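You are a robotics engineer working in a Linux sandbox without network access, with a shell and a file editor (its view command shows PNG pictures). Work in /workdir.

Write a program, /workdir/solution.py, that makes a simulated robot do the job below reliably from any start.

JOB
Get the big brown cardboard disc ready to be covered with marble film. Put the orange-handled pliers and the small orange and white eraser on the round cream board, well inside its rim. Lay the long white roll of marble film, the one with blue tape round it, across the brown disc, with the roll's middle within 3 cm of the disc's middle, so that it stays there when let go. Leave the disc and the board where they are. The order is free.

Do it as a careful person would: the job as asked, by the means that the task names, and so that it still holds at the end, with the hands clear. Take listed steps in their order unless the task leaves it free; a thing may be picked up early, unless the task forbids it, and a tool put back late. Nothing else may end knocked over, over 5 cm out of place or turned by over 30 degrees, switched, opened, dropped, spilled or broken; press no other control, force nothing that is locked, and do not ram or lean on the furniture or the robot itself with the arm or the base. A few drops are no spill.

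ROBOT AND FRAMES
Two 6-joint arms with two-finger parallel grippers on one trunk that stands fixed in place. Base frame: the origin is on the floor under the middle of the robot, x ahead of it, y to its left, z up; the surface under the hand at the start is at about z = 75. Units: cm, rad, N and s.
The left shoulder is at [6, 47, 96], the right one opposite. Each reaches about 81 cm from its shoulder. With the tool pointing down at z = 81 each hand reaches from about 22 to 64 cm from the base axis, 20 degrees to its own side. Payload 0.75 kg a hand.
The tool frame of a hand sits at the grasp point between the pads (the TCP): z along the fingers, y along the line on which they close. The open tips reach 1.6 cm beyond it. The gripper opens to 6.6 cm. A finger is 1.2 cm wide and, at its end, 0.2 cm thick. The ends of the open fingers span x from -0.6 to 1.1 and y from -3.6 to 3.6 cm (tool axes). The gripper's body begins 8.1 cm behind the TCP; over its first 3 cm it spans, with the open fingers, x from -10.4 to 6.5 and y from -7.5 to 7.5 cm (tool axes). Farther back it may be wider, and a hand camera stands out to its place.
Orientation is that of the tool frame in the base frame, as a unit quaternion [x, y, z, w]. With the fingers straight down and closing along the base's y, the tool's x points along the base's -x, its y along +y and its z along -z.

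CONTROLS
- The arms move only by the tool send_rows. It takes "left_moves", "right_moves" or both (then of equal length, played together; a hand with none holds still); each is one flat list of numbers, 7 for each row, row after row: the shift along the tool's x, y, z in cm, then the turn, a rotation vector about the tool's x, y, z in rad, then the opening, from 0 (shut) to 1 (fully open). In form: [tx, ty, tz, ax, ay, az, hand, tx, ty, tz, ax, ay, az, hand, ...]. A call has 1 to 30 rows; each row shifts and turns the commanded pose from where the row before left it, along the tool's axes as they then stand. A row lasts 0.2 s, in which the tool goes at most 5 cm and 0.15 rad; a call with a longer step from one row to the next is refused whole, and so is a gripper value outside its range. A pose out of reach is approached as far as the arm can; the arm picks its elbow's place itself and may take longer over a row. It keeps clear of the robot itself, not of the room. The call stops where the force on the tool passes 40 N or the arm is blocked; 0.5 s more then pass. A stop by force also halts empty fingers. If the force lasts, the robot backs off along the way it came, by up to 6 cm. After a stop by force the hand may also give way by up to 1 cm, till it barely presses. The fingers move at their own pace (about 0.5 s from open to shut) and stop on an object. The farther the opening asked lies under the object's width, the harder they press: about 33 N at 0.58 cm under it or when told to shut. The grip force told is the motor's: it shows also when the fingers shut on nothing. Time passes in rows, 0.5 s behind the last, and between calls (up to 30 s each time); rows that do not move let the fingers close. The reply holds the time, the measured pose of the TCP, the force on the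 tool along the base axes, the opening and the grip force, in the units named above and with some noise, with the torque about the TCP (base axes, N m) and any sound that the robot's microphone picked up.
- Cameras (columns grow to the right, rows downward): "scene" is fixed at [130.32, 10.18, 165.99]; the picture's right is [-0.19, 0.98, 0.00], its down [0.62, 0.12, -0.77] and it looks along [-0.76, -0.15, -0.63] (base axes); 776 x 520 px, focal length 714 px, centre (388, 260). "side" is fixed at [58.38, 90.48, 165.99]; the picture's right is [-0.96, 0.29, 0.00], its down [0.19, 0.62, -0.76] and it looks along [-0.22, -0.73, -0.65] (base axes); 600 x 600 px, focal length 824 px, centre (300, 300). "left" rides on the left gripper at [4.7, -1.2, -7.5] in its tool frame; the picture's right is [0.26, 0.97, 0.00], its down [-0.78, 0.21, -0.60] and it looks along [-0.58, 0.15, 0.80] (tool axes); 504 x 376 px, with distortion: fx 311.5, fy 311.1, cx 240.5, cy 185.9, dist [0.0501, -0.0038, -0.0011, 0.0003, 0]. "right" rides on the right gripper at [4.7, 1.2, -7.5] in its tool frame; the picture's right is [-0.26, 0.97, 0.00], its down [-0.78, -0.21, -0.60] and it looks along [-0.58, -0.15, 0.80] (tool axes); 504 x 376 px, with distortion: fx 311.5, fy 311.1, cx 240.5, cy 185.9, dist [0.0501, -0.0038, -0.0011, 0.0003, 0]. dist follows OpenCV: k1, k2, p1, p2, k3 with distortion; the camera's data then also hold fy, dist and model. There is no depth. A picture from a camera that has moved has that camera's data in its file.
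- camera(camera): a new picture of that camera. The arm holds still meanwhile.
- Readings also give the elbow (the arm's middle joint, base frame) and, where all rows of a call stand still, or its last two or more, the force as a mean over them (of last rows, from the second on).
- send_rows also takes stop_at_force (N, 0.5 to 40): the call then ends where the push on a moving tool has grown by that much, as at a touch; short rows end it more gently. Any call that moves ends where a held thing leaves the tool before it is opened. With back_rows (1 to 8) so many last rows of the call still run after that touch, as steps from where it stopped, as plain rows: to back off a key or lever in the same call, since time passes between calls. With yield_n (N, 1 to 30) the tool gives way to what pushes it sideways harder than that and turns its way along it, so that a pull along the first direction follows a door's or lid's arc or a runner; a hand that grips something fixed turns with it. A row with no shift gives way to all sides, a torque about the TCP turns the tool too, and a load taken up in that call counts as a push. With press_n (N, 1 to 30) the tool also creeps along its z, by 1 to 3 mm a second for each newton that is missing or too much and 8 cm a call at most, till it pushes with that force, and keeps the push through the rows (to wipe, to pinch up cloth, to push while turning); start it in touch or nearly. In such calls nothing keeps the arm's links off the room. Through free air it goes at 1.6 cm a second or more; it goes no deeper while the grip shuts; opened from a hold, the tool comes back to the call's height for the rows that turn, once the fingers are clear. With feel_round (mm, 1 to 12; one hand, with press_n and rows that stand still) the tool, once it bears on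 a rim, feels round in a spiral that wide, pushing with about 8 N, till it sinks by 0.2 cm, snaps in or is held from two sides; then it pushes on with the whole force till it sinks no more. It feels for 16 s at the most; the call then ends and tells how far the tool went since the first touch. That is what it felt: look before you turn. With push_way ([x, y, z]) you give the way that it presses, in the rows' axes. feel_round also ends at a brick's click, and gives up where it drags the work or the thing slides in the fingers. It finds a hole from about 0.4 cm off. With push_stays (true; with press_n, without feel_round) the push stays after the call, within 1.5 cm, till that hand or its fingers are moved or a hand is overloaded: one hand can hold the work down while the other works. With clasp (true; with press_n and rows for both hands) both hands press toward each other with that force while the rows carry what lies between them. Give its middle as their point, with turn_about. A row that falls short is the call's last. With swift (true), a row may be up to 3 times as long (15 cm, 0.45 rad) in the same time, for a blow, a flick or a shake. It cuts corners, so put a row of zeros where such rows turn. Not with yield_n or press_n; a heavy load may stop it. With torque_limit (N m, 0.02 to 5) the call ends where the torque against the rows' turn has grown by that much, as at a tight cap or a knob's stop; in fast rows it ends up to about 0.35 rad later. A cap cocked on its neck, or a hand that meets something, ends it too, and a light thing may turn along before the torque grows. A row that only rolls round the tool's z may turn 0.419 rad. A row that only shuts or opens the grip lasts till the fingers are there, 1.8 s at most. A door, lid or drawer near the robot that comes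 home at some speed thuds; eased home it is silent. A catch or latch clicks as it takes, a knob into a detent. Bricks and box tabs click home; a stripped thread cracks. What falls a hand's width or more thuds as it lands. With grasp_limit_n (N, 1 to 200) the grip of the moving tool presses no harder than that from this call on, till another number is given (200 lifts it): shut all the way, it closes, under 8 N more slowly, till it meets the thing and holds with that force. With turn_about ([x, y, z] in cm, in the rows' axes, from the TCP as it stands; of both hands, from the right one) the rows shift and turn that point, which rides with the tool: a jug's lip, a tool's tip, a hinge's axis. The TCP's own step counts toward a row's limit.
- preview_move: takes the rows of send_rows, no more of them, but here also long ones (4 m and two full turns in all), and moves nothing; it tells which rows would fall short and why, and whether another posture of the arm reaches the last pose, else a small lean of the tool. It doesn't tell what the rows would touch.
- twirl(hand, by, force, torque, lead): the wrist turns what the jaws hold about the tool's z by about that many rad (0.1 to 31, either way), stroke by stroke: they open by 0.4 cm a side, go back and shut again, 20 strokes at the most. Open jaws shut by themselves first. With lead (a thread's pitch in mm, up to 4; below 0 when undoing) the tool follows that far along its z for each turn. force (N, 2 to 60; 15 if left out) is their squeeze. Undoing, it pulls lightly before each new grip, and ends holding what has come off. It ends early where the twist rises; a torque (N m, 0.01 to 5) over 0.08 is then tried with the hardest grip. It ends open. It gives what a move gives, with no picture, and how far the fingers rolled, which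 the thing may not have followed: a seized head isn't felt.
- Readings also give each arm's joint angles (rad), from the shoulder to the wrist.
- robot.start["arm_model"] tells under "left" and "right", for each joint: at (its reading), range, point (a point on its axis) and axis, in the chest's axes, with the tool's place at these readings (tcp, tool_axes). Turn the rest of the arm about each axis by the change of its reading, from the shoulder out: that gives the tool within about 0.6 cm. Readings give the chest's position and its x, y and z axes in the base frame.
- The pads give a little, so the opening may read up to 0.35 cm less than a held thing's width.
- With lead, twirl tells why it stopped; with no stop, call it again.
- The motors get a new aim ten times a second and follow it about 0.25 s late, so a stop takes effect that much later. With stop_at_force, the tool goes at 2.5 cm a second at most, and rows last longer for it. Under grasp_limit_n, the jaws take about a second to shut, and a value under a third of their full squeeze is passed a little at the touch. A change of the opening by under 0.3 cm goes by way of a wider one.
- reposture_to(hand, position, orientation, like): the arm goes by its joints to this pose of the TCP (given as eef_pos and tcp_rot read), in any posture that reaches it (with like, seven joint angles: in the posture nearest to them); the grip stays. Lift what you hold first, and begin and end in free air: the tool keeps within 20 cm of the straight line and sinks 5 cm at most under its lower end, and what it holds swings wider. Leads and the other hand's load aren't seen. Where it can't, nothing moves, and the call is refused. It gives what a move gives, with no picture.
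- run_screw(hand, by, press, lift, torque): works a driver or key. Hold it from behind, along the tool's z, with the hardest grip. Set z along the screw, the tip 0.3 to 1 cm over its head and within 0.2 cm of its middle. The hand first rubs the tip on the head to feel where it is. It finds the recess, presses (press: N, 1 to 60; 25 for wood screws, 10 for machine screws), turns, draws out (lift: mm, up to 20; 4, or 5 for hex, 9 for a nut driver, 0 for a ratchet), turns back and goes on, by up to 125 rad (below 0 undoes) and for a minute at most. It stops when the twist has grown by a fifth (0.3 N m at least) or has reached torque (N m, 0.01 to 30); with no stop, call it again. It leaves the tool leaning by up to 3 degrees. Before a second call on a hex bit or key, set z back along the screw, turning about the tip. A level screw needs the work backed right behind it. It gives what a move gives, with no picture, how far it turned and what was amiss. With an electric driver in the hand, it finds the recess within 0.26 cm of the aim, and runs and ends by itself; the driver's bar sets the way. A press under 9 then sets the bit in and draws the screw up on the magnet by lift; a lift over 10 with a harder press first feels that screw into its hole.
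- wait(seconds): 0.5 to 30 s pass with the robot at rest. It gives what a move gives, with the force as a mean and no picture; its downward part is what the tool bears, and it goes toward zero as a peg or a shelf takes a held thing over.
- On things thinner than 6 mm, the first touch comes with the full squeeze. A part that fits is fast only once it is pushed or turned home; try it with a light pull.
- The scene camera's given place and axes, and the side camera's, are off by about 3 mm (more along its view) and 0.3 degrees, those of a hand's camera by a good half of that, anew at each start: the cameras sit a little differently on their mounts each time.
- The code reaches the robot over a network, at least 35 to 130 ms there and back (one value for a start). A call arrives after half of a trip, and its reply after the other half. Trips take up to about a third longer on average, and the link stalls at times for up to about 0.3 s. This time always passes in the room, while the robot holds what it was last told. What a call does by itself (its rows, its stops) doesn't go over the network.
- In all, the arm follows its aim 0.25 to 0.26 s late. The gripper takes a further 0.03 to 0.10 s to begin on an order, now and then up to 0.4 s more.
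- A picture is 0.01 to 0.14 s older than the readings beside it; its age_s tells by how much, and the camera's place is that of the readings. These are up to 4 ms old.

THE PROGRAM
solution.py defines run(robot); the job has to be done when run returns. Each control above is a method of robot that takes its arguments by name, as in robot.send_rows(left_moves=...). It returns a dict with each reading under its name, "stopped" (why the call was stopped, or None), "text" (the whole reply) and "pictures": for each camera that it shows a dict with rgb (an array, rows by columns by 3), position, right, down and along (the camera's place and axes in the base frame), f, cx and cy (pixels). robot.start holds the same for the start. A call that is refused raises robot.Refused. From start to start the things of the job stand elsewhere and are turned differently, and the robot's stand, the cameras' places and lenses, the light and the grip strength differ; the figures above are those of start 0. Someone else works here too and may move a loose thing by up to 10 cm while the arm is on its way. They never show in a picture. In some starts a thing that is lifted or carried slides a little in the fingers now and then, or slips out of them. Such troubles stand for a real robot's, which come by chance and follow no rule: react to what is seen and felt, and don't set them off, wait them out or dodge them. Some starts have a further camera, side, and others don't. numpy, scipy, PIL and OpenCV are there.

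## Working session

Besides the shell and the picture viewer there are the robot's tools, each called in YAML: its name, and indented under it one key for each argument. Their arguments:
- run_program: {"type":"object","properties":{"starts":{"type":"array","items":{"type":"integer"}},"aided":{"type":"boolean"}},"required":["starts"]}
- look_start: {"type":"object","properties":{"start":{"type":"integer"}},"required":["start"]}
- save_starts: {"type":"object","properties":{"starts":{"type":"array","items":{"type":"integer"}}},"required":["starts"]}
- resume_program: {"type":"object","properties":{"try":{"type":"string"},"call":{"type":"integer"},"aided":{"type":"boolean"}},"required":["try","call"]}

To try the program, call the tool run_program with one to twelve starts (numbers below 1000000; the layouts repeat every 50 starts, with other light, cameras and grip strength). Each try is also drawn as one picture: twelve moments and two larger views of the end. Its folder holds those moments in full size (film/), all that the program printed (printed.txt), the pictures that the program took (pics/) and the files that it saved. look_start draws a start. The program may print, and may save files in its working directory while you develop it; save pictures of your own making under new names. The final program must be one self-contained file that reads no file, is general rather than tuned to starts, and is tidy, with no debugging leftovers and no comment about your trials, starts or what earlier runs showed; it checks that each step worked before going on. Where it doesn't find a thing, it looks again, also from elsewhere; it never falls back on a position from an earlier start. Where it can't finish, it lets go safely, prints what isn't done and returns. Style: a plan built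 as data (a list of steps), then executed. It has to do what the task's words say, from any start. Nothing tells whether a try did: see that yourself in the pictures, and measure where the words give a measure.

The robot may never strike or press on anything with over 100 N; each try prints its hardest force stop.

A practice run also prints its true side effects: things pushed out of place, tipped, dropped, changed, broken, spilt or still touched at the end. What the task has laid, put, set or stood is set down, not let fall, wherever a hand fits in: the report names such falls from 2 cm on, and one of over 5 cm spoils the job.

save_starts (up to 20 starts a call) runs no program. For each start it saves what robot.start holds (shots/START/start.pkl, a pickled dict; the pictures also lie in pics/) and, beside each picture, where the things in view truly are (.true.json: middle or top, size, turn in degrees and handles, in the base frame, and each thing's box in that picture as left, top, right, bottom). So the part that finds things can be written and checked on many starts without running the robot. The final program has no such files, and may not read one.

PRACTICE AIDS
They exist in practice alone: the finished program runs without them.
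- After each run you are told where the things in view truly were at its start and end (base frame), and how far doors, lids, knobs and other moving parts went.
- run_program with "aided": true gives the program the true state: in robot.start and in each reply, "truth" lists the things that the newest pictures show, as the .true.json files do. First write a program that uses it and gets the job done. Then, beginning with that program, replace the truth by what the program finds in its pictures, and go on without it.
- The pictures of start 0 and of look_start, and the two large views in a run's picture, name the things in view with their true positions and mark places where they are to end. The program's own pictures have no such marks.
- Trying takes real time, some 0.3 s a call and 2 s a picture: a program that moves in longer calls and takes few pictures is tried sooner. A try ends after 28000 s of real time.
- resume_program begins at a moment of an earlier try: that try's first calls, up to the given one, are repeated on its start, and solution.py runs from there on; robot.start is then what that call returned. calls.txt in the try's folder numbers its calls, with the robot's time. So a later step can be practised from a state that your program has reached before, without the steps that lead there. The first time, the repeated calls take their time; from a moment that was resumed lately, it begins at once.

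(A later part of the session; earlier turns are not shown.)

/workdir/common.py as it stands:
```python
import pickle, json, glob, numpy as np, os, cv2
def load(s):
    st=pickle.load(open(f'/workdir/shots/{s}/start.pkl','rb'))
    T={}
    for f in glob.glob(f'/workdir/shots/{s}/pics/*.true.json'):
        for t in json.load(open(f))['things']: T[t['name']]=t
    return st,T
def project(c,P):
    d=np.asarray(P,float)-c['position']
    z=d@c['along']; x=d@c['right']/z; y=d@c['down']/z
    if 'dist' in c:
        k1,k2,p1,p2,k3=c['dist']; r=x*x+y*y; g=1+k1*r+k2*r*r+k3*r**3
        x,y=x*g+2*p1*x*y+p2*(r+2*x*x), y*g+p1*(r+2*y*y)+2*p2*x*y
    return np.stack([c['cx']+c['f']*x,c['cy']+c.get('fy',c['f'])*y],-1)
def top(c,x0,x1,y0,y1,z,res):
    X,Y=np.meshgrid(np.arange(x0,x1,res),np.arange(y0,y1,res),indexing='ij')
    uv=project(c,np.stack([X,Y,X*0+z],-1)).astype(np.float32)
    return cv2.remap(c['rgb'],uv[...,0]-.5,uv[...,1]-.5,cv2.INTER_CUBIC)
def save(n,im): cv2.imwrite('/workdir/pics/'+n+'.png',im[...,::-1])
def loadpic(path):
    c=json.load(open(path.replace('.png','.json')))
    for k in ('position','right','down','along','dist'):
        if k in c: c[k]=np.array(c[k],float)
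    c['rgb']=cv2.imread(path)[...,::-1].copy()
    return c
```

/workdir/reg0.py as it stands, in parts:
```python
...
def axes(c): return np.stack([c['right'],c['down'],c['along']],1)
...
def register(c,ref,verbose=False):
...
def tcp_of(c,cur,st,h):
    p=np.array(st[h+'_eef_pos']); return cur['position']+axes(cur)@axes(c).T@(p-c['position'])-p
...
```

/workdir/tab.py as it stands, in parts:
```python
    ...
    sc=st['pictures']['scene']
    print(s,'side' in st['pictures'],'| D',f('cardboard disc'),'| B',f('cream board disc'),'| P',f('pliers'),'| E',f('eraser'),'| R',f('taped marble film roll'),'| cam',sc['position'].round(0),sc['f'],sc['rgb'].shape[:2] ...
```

View /workdir/pics/a.png

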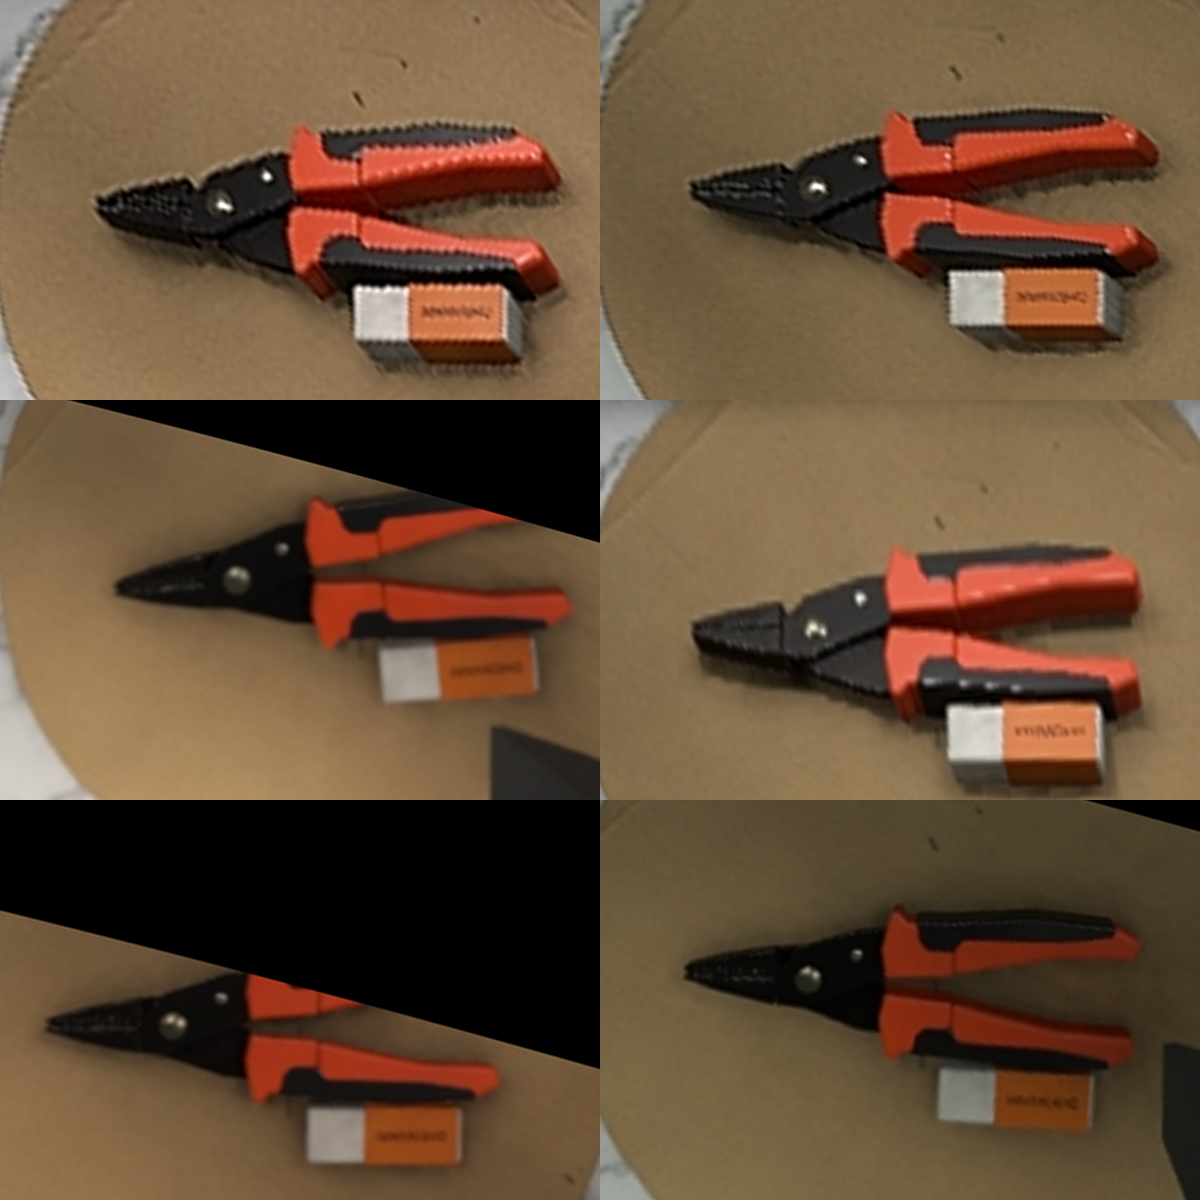

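```bash
cd /workdir; cat > an1.py <<'E'
from reg0 import *
np.set_printoptions(suppress=True,linewidth=200)
log=pickle.load(open('runs/003_start0/log.pkl','rb'))
print({k:v for k,v in log[3][2].items() if k!='pictures'})
ref=log[0][2]['pictures']['scene']; ref2=log[1][2]['pictures']['side']
st,T=load(0); M={}
for h in ('left','right'):
    c=st['pictures'][h]; R=Rot.from_quat(st[h+'_tcp_rot']).as_matrix()
    M[h]=(R.T@axes(c),R.T@(c['position']-st[h+'_eef_pos'])); print(M[h])
ims=[]
for tag,h,r in log[2:]:
    c=r['pictures'][h]; out=''
    R=axes(c)@M[h][0].T; r[h+'_eef_pos']=c['position']-R@M[h][1]; Rt=Rot.from_matrix(R)
    ims.append(cv2.resize(c['rgb'],(378,282),interpolation=cv2.INTER_AREA))
    for rf in (ref,ref2):
        try: q=register(c,rf)
        except Exception as e: q=None
        if q is None: out+=' FAIL'; continue
        out+=' | rot %-17s tool %-17s dtcp %-20s %3d/%3d'%(np.degrees(q[1][:3]).round(1),np.degrees(Rt.inv().apply(q[1][:3])).round(1),tcp_of(c,q[0],r,h).round(2),q[2],q[3])
    print(h[0],np.round(r[h+'_eef_pos']),out)
while len(ims)%4: ims.append(ims[0]*0)
save('a',np.vstack([np.hstack(ims[i:i+4]) for i in range(0,len(ims),4)]))
E
python3 an1.py 2>&1 | grep -v Warn
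```

```text
{'stopped': None, 'text': 'taken', 'taken': ''}
(array([[ 0.25516715, -0.7754221 , -0.57750646],
       [ 0.96693538,  0.20402305,  0.15312653],
       [-0.00083756, -0.59755757,  0.80189459]]), array([ 4.80271505, -1.239237  , -7.5314288 ]))
(array([[-0.25701958, -0.77482513, -0.57761798],
       [ 0.96642611, -0.20696649, -0.15247602],
       [-0.00137336, -0.59732301,  0.80189425]]), array([ 4.8157254 ,  1.2890328 , -7.61179896]))
r [ 25. -15. 100.]  | rot [-1.8 -1.6 -4.9]  tool [ 1.8 -1.6  4.9]  dtcp [-1.03 -0.67  0.01]  253/265 | rot [-2.  -1.5 -5.1]  tool [ 2.  -1.5  5.1]  dtcp [ 0.45 -0.63 -0.01]  180/184
r [ 28. -15.  91.]  | rot [-1.8 -1.3 -4.5]  tool [ 1.9 -1.4  4.4]  dtcp [-1.07 -0.59 -0.1 ]  149/160 | rot [-2.  -1.1 -4.6]  tool [ 2.  -1.2  4.6]  dtcp [ 0.25 -0.58  0.04]  122/125
r [ 36. -25.  91.]  | rot [-2.3 -1.6 -4.7]  tool [1.6 2.3 4.8]     dtcp [-1.41 -0.75 -0.17]   98/104 | rot [-2.1 -1.  -4.4]  tool [1.  2.  4.4]     dtcp [ 0.31 -0.94 -0.19]   91/ 98
r [ 36. -20.  86.]  | rot [-1.9 -1.6 -4.5]  tool [1.6 1.9 4.5]     dtcp [-1.27 -0.84 -0.25]   68/ 70 | rot [-1.9 -1.3 -4.2]  tool [1.3 1.9 4.2]     dtcp [ 0.3  -0.87 -0.28]   57/ 62
r [ 36. -18.  82.]  | rot [-1.4 -1.3 -3.9]  tool [1.3 1.4 3.8]     dtcp [-1.07 -1.13 -0.2 ]   40/ 45 | rot [-1.7 -1.6 -4.2]  tool [1.6 1.7 4.2]     dtcp [ 0.25 -0.79 -0.3 ]   35/ 38
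r [ 36. -17.  81.]  | rot [-0.7 -1.4 -4. ]  tool [1.5 0.8 3.9]     dtcp [-1.14 -1.03 -0.51]   31/ 35 | rot [-1.6 -1.5 -4.7]  tool [1.6 1.7 4.6]     dtcp [ 0.02 -0.65 -0.31]   25/ 27
r [ 36. -18.  81.]  | rot [-0.5 -2.6 -5.3]  tool [2.5 0.4 5.3]     dtcp [-1.72 -0.91 -0.76]   26/ 28 | rot [-2.  -2.8 -6.1]  tool [2.7 1.9 6.2]     dtcp [-0.52 -0.41 -0.44]   17/ 17
r [ 36. -17.  82.]  FAIL FAIL
r [ 36. -17.  81.]  | rot [-1.9  1.6 -2.8]  tool [-0.4  1.9  3.2]  dtcp [-1.41 -1.02 -0.3 ]   48/ 54 | rot [-2.   1.8 -3.3]  tool [-0.3  1.9  3.8]  dtcp [-0.14 -0.49 -0.37]   88/103
r [ 36. -17.  82.]  | rot [-2.1 -1.8 -4.7]  tool [2.8 0.2 4.7]     dtcp [-1.39 -0.46 -0.34]   38/ 43 | rot [-1.8 -0.9 -4.3]  tool [2.  0.6 4.3]     dtcp [ 0.13 -0.66 -0.19]   44/ 44
r [ 36. -18.  82.]  | rot [-2.3 -1.7 -4.7]  tool [ 2.3 -1.7  4.7]  dtcp [-1.26 -0.3  -0.33]   32/ 34 | rot [-2.6 -0.3 -4.7]  tool [ 2.6 -0.3  4.7]  dtcp [ 0.25 -0.36  0.03]   35/ 35
r [ 36. -18.  82.]  | rot [-1.9 -0.6 -4.2]  tool [ 0.9 -1.8  4.2]  dtcp [-1.13 -0.35  0.02]   63/ 69 | rot [-2.1 -0.7 -4.2]  tool [ 0.9 -2.   4.2]  dtcp [ 0.32 -0.6  -0.13]   70/ 71
r [ 36. -18.  82.]  | rot [-1.8 -0.5 -4.2]  tool [-0.5 -1.9  4.2]  dtcp [-0.95 -0.45  0.01]   83/ 85 | rot [-1.9 -0.7 -4.1]  tool [-0.8 -1.9  4.1]  dtcp [ 0.42 -0.68 -0.08]   82/ 82
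r [ 36. -18.  85.]  | rot [-2.4 -0.9 -4.2]  tool [ 2.3 -0.8  4.3]  dtcp [-1.17 -0.45 -0.  ]   50/ 56 | rot [-2.5 -0.7 -4.4]  tool [ 2.4 -0.5  4.5]  dtcp [ 0.24 -0.53  0.05]   50/ 52
r [ 50. -20.  86.]  | rot [-2.3 -0.4 -4.7]  tool [ 2.3 -0.5  4.7]  dtcp [-1.09 -0.46  0.03]  114/116 | rot [-2.4 -0.4 -4.9]  tool [ 2.4 -0.4  4.9]  dtcp [ 0.25 -0.54  0.02]   62/ 62
r [ 58. -25.  84.]  | rot [-2.4  0.  -5. ]  tool [ 2.4 -0.   5. ]  dtcp [-1.05 -0.36  0.1 ]   80/ 81 | rot [-2.5  0.1 -5. ]  tool [2.5 0.1 5. ]     dtcp [ 0.27 -0.54  0.09]   31/ 31
r [ 60. -11.  84.]  | rot [-0.5  1.3 -4.5]  tool [1.6 1.3 4.3]     dtcp [-1.15 -0.27 -0.22]   46/ 46 | rot [-0.4  1.6 -4.4]  tool [1.2 1.5 4.3]     dtcp [ 0.11 -0.42 -0.14]   40/ 42
r [31. 10. 84.]  | rot [-1.1  0.2 -4.7]  tool [1.9 1.1 4.3]     dtcp [-1.19 -0.61 -0.22]   72/ 82 | rot [-1.3  0.3 -4.9]  tool [2.  1.3 4.5]     dtcp [ 0.07 -0.47 -0.17]   64/ 67
r [31. 17. 84.]  | rot [-0.6  1.  -4.3]  tool [1.8 1.  4. ]     dtcp [-1.54 -0.65 -0.41]   47/ 55 | rot [-0.1  0.8 -3.9]  tool [1.6 0.5 3.6]     dtcp [-0.   -0.58 -0.67]   30/ 34
r [ 31. -30. 100.]  | rot [-2.2 -0.6 -4.8]  tool [ 2.2 -0.6  4.8]  dtcp [-1.16 -0.69  0.18]  223/226 | rot [-2.4 -0.7 -4.9]  tool [ 2.4 -0.7  4.9]  dtcp [ 0.31 -0.76 -0.03]  160/162
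l [25. 17. 95.]  | rot [-1.6  5.5  4.6]  tool [ 1.6  5.5 -4.6]  dtcp [-1.69  0.25  0.29]  161/165 | rot [-1.6  5.5  4.6]  tool [ 1.6  5.5 -4.6]  dtcp [-0.31  0.26  0.21]  152/157
l [31. 17. 82.]  | rot [-1.4  4.1  6.2]  tool [ 1.4  4.1 -6.2]  dtcp [-1.25  0.43 -0.04]   32/ 32 | rot [-1.4  4.4  6.4]  tool [ 1.4  4.4 -6.4]  dtcp [-0.02  0.33  0.11]   33/ 33
l [31. 17. 82.]  | rot [-0.3  5.8  5. ]  tool [ 5.8 -0.3 -5. ]  dtcp [-0.46  0.28  0.41]   36/ 36 | rot [-0.9  4.9  6. ]  tool [ 4.9 -0.9 -6. ]  dtcp [0.61 0.18 0.24]      28/ 34
l [31. 17. 82.]  | rot [-1.6  4.1  6.1]  tool [ 4.   1.8 -6.1]  dtcp [-1.19  0.56  0.09]   46/ 46 | rot [-1.7  4.5  6.1]  tool [ 4.3  2.  -6.1]  dtcp [0.23 0.52 0.15]      47/ 48
l [31. -5. 84.]  | rot [-0.8  5.7  4.3]  tool [ 4.7  1.7 -5.2]  dtcp [-0.87  0.93  0.21]   91/102 | rot [-1.   5.6  4.3]  tool [ 4.7  1.5 -5.2]  dtcp [0.59 0.63 0.01]     120/125
l [31. 15. 94.]  | rot [-2.2  5.3  4.3]  tool [ 2.3  5.3 -4.2]  dtcp [-1.46  0.32  0.18]  156/158 | rot [-2.1  5.4  4.4]  tool [ 2.2  5.4 -4.3]  dtcp [-0.15  0.22  0.19]  159/163
```

View /workdir/pics/a.png

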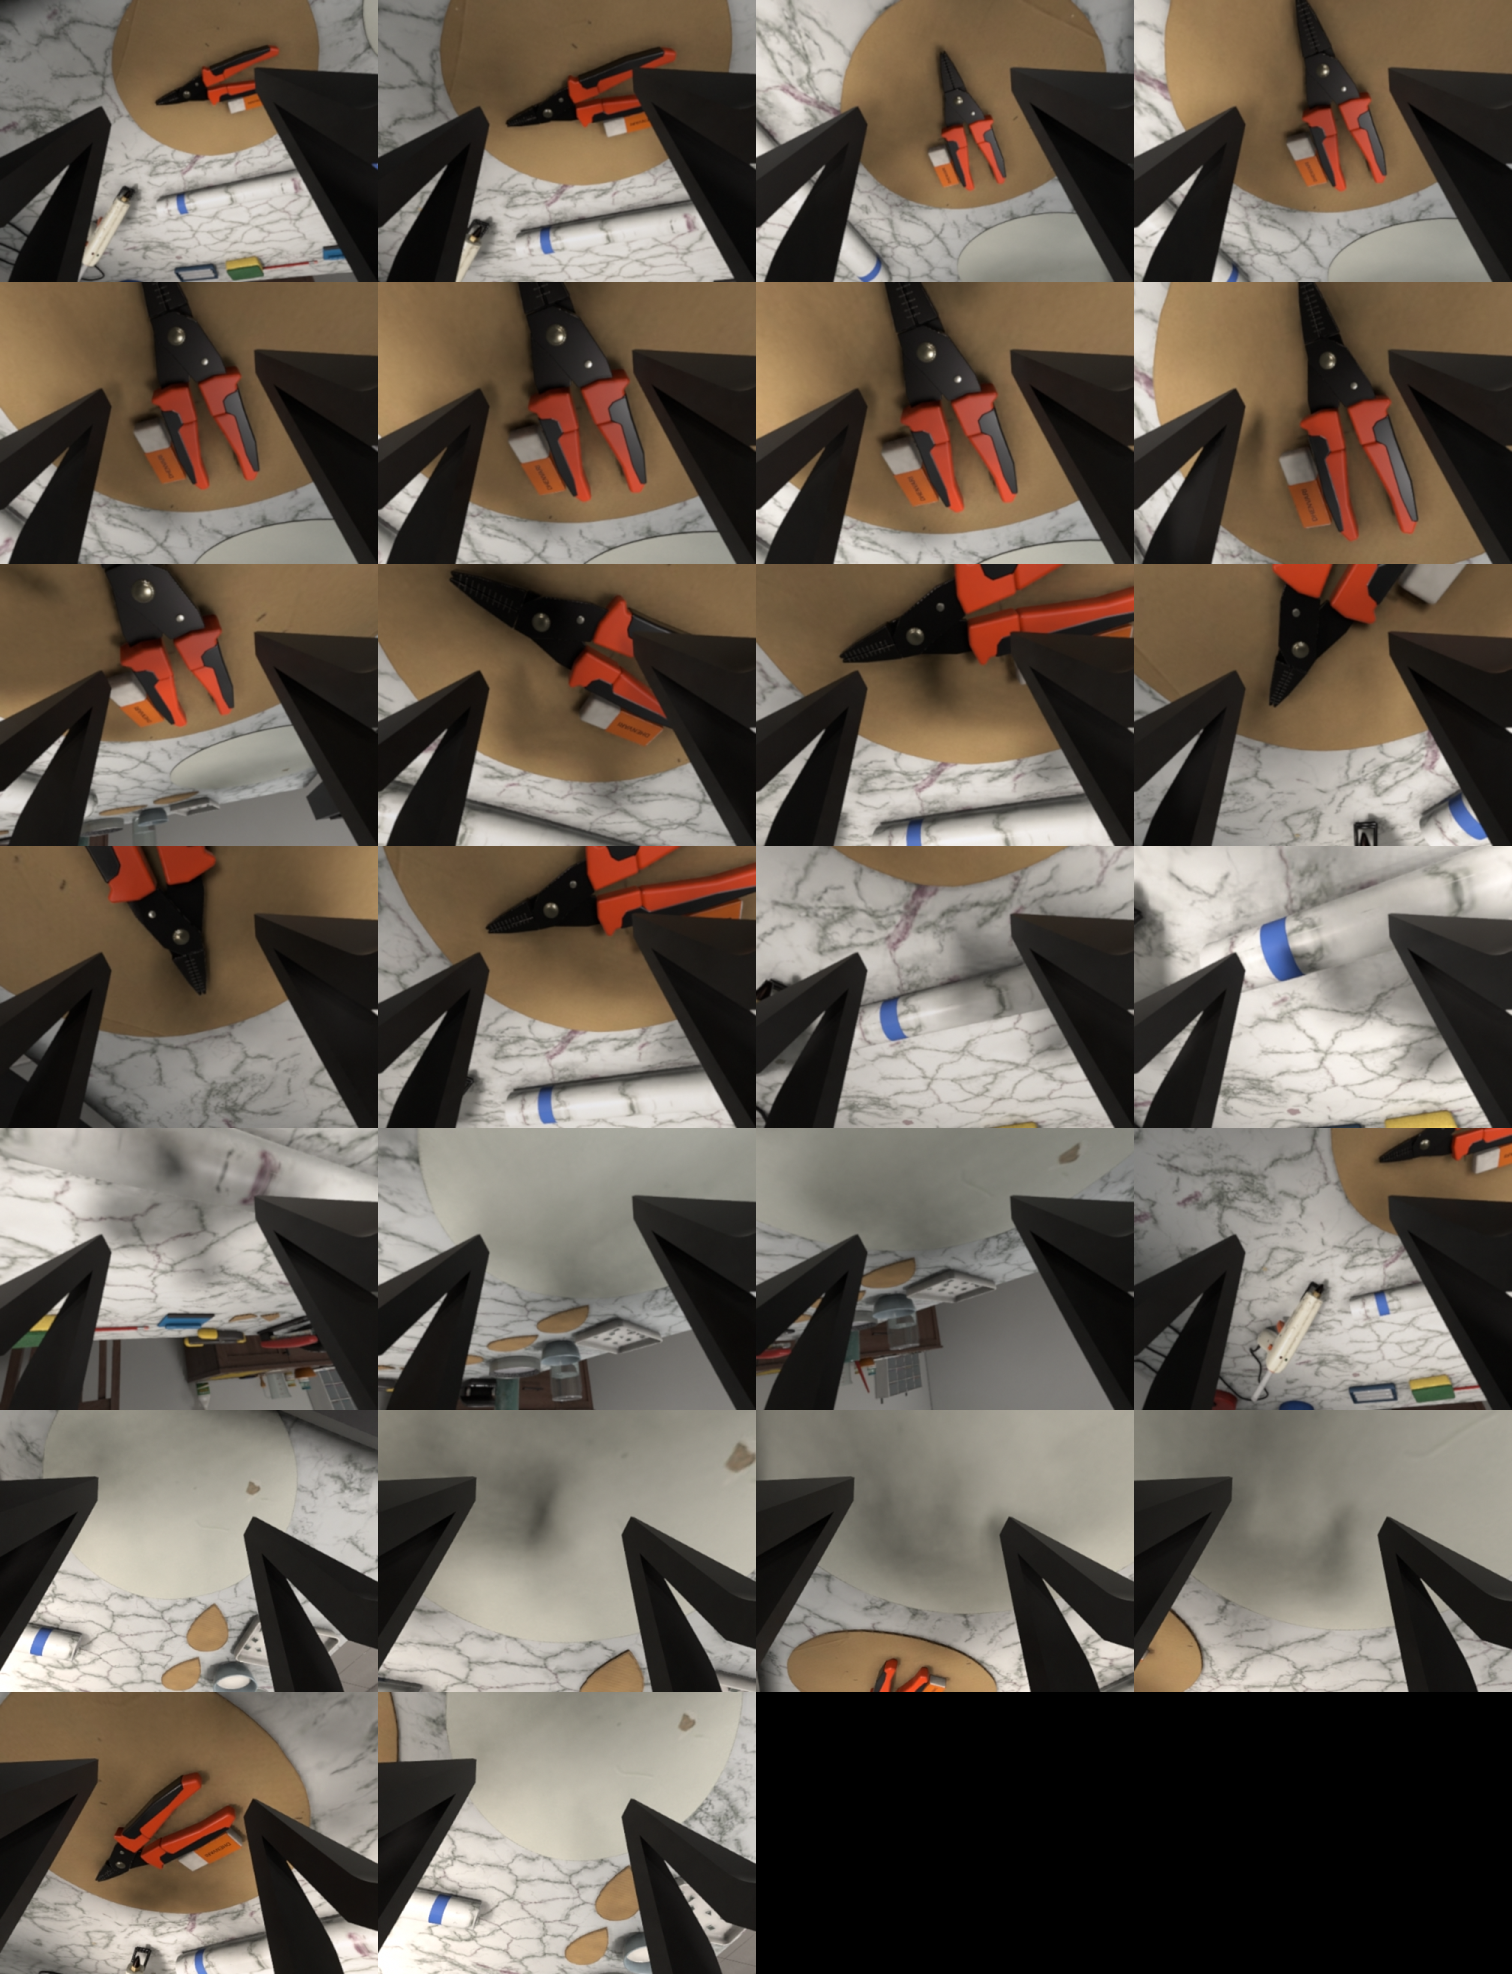

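```bash
cd /workdir; cat > an2.py <<'E'
from reg0 import *
np.set_printoptions(suppress=True,linewidth=200,precision=2)
log=pickle.load(open('runs/003_start0/log.pkl','rb'))
ref2=log[1][2]['pictures']['side']
ims=[]
for k in (3,5,15):
    tag,h,r=log[k]; c=register(r['pictures'][h],ref2)[0]
    print(c['position'])
    im=top(c,31,43,-26,-4,76.4,0.02)
    for x in range(12): cv2.line(im,(0,x*50),(1100,x*50),(0,255,0) if x%5==0 else (0,110,0),1)
    for y in range(22): cv2.line(im,(y*50,0),(y*50,600),(0,255,0) if y%5==0 else (0,110,0),1)
    ims.append(im)
save('a',np.vstack(ims))
for tag,h,r in log[2:]:
    a=r['pictures'][h]['rgb'].reshape(-1,3).astype(float); m=(a.min(1)>0.8*a.max(1))&(a.min(1)>110)&(a.max(1)<245)
    md=np.median(a[m],0); print(h,m.sum(),md/md[1],md[1])
E
python3 an2.py 2>&1 | grep -v Warn | head -16
```

```text
[ 23.5  -13.58  98.16]
[ 34.32 -25.29  93.82]
[ 31.25 -16.17  92.39]
right 75172 [1.03 1.   0.96] 166.0
right 60197 [1.03 1.   0.96] 178.0
right 67411 [1.02 1.   0.95] 169.0
right 47606 [1.02 1.   0.95] 168.0
right 31152 [1.01 1.   0.95] 153.0
right 26228 [1.01 1.   0.96] 163.0
right 22347 [1.02 1.   0.97] 178.0
right 12266 [1.03 1.   0.96] 198.0
right 40935 [1.01 1.   0.95] 152.0
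right 35265 [1.02 1.   0.97] 173.0
right 41191 [1.03 1.   0.96] 185.0
right 46592 [1.02 1.   0.96] 167.0
right 36029 [1.02 1.   0.97] 140.0
```

View /workdir/pics/a.png

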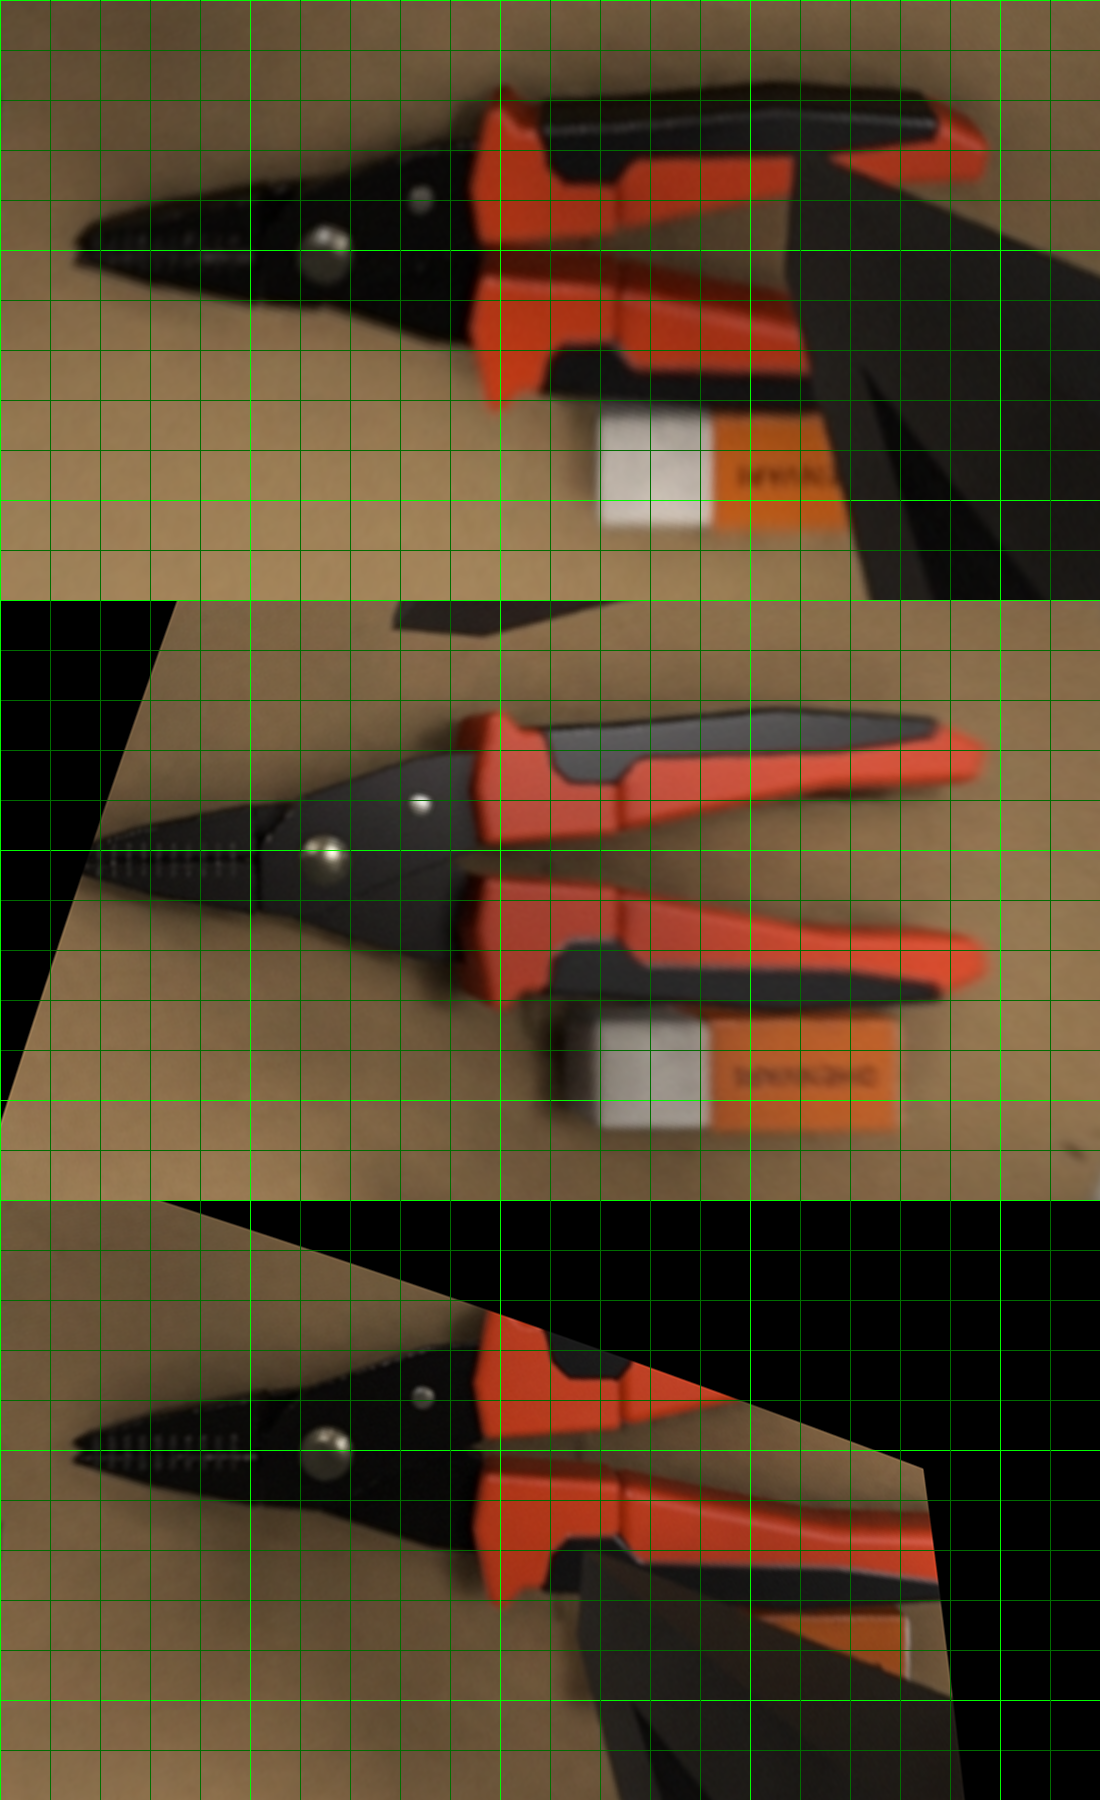

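```bash
cd /workdir; cat > an3.py <<'E'
from reg0 import *
np.set_printoptions(suppress=True,linewidth=200,precision=2)
import collections
S=collections.defaultdict(list); bands=[]
def samp(c,P):
    uv=project(c,P); h,w=c['rgb'].shape[:2]
    ok=(uv[:,0]>0)&(uv[:,0]<w-1)&(uv[:,1]>0)&(uv[:,1]<h-1)
    uv=uv[ok].astype(int); return c['rgb'][uv[:,1],uv[:,0]].astype(float)
for s in range(40):
    st,T=load(s)
    J={t['name']:t for t in json.load(open(f'shots/{s}/pics/000_scene.true.json'))['things']}
    for n in ('eraser','pliers','taped marble film roll','cardboard disc','cream board disc'):
        if n not in J: print(s,'missing',n); continue
        b=J[n]['box']
        if b[0]<0 or b[1]<0 or b[2]>776 or b[3]>520: print(s,n,b)
    for cn in ('scene','side','right'):
        c=st['pictures'][cn]
        if cn=='right': c=register(c,st['pictures']['scene'])[0]
        X,Y=np.meshgrid(np.arange(25,75,.5),np.arange(-40,40,.5)); a=samp(c,np.stack([X.ravel(),Y.ravel(),X.ravel()*0+75],1))
        a=a[(a.max(1)<245)&(a.min(1)>0.68*a.max(1))]; a=a[a.sum(1)>np.median(a.sum(1))]
        w=np.median(a/a[:,1:2],0); lev=np.median(a[:,1]); S['white',cn].append([np.log(w[0]),-np.log(w[2]),lev/100])
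        def add(n,a):
            if len(a)<3: return
            a=a/w+3; f=np.stack([np.log(a[:,0]/a[:,1]),np.log(a[:,1]/a[:,2]),a.max(1)/lev],1); S[n,cn].append(np.median(f,0))
        t=np.linspace(0,6.28,100)
        for n,key,r in (('disc','cardboard disc',11),('board','cream board disc',11),('marble','cream board disc',18)):
            p=T[key]['centre']; a=samp(c,np.stack([p[0]+r*np.cos(t),p[1]+r*np.sin(t),t*0+75.2],1)); add(n,a[a.max(1)>0.3*lev])
        p=T['pliers']['centre']; y=np.radians(T['pliers']['yaw']); e=np.array([np.cos(y),np.sin(y)]); f=np.array([-e[1],e[0]])
        piv=np.array(T['pliers handle']['pivot'][:2])
        X,Y=np.meshgrid(np.arange(-2,2,.1),np.arange(-1.5,1.5,.1)); 
        def patch(q,z,k=1): return samp(c,np.c_[q+k*X.reshape(-1,1)*e+k*Y.reshape(-1,1)*f,np.full(X.size,z)])
        a=patch(piv-5*e,76.5); a=a[np.argsort(a[:,0]-a[:,1])[-len(a)//4:]]; add('red',a)
        a=patch(piv-1.5*e,76.2); a=a[np.argsort(a.sum(1))[:len(a)//2]]; add('steel',a)
        q=np.array(T['eraser']['centre'][:2]); a=patch(q-1.1*e+0.3*f,76.5,0.4); add('orange',a)
        a=patch(q+2*e,76.5,0.4); add('ewhite',a)
        q=np.array(T['taped marble film roll']['centre'][:2])
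        for sg in (1,-1):
            a=patch(q+sg*17*e,78.5); a=a[np.argsort(a[:,2]-a[:,0])[-len(a)//4:]] if len(a)>8 else a; add('blue',a)
for k in sorted(S):
    v=np.array(S[k]); print('%-20s'%str(k),len(v),'min',v.min(0),'10%',np.percentile(v,10,0),'med',np.median(v,0),'90%',np.percentile(v,90,0),'max',v.max(0))
E
python3 an3.py 2>&1 | grep -v Warn
```

```text
('blue', 'right')    50 min [-0.37 -0.56  0.11] 10% [-0.36 -0.56  0.15] med [-0.34 -0.54  0.95] 90% [0.01 0.01 1.03] max [0.05 0.04 1.25]
('blue', 'scene')    80 min [-0.39 -0.59  0.63] 10% [-0.36 -0.57  0.8 ] med [-0.33 -0.54  0.9 ] 90% [-0.31 -0.51  1.08] max [-0.21 -0.38  1.18]
('blue', 'side')     80 min [-0.39 -0.58  0.15] 10% [-0.36 -0.56  0.71] med [-0.33 -0.54  0.89] 90% [-0.3  -0.49  1.09] max [0.03 0.03 1.2 ]
('board', 'right')   13 min [-0.01  0.    0.6 ] 10% [-0.    0.    0.65] med [0.   0.03 0.83] 90% [0.01 0.05 0.88] max [0.01 0.06 0.94]
('board', 'scene')   40 min [-0.01  0.03  0.74] 10% [-0.01  0.04  0.81] med [0.   0.05 0.89] 90% [0.01 0.06 0.97] max [0.01 0.07 1.02]
('board', 'side')    40 min [-0.02  0.03  0.75] 10% [-0.01  0.04  0.84] med [0.   0.05 0.89] 90% [0.01 0.06 0.98] max [0.2  0.54 2.44]
('disc', 'right')    34 min [0.19 0.31 0.57] 10% [0.2  0.32 0.61] med [0.2  0.33 0.67] 90% [0.21 0.35 0.76] max [0.22 0.36 0.82]
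('disc', 'scene')    40 min [0.19 0.3  0.62] 10% [0.19 0.32 0.65] med [0.2  0.32 0.69] 90% [0.21 0.33 0.75] max [0.21 0.34 0.86]
('disc', 'side')     40 min [0.19 0.3  0.61] 10% [0.2  0.32 0.66] med [0.2  0.33 0.7 ] 90% [0.21 0.34 0.75] max [0.41 0.83 1.7 ]
('ewhite', 'right')  28 min [0.03 0.03 0.33] 10% [0.03 0.03 0.68] med [0.04 0.03 0.87] 90% [0.09 0.12 0.99] max [0.25 0.38 1.08]
('ewhite', 'scene')  40 min [-0.01  0.01  0.35] 10% [0.03 0.02 0.77] med [0.04 0.03 0.95] 90% [0.04 0.05 1.1 ] max [0.19 0.3  1.17]
('ewhite', 'side')   40 min [0.03 0.02 0.73] 10% [0.03 0.03 0.88] med [0.03 0.03 0.98] 90% [0.04 0.04 1.08] max [0.23 0.53 2.16]
('marble', 'right')  28 min [-0.01 -0.03  0.57] 10% [-0.01 -0.01  0.68] med [-0.    0.    0.84] 90% [0.05 0.02 0.91] max [0.2  0.34 0.99]
('marble', 'scene')  40 min [-0.01 -0.01  0.8 ] 10% [-0.01 -0.01  0.81] med [-0.   -0.    0.88] 90% [0.   0.   0.95] max [0.   0.02 1.05]
('marble', 'side')   40 min [-0.02 -0.01  0.75] 10% [-0.01 -0.01  0.81] med [-0.   -0.    0.87] 90% [0.   0.01 0.94] max [0.2  0.49 2.21]
('orange', 'right')  27 min [0.23 0.35 0.48] 10% [0.63 0.72 0.72] med [0.67 0.86 0.88] 90% [0.69 0.99 1.  ] max [0.7  1.07 1.07]
('orange', 'scene')  40 min [0.28 0.13 0.37] 10% [0.36 0.17 0.81] med [0.55 0.46 1.01] 90% [0.64 0.7  1.14] max [0.69 1.13 1.28]
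('orange', 'side')   40 min [0.34 0.16 0.73] 10% [0.49 0.3  0.82] med [0.59 0.58 1.  ] 90% [0.67 0.94 1.12] max [0.75 1.1  2.28]
('red', 'right')     22 min [1.02 0.49 0.79] 10% [1.03 0.51 0.84] med [1.07 0.62 0.97] 90% [1.11 0.69 1.1 ] max [1.14 0.76 1.15]
('red', 'scene')     40 min [0.58 0.13 0.92] 10% [0.75 0.19 0.94] med [0.91 0.32 1.08] 90% [1.02 0.47 1.14] max [1.06 0.58 1.25]
('red', 'side')      40 min [0.69 0.15 0.88] 10% [0.75 0.2  1.01] med [0.94 0.39 1.08] 90% [1.09 0.66 1.15] max [1.13 0.84 2.3 ]
('steel', 'right')   24 min [0.02 0.01 0.06] 10% [0.04 0.06 0.07] med [0.1  0.1  0.09] 90% [0.15 0.14 0.11] max [0.24 0.33 0.13]
('steel', 'scene')   40 min [0.05 0.   0.09] 10% [0.06 0.02 0.14] med [0.09 0.06 0.21] 90% [0.14 0.11 0.31] max [0.23 0.14 0.41]
('steel', 'side')    40 min [ 0.02 -0.02  0.09] 10% [0.05 0.02 0.11] med [0.1  0.07 0.17] 90% [0.17 0.16 0.35] max [0.34 0.56 0.55]
('white', 'right')   40 min [-0.09 -0.08  1.5 ] 10% [-0.07 -0.02  1.68] med [-0.02  0.04  1.94] 90% [0.04 0.07 2.13] max [0.08 0.11 2.22]
('white', 'scene')   40 min [-0.07 -0.05  1.58] 10% [-0.04 -0.01  1.67] med [-0.01  0.04  1.87] 90% [0.03 0.07 2.06] max [0.07 0.11 2.24]
('white', 'side')    40 min [-0.14 -0.3   0.88] 10% [-0.04 -0.02  1.61] med [-0.01  0.03  1.87] 90% [0.03 0.07 2.03] max [0.08 0.11 2.15]
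```

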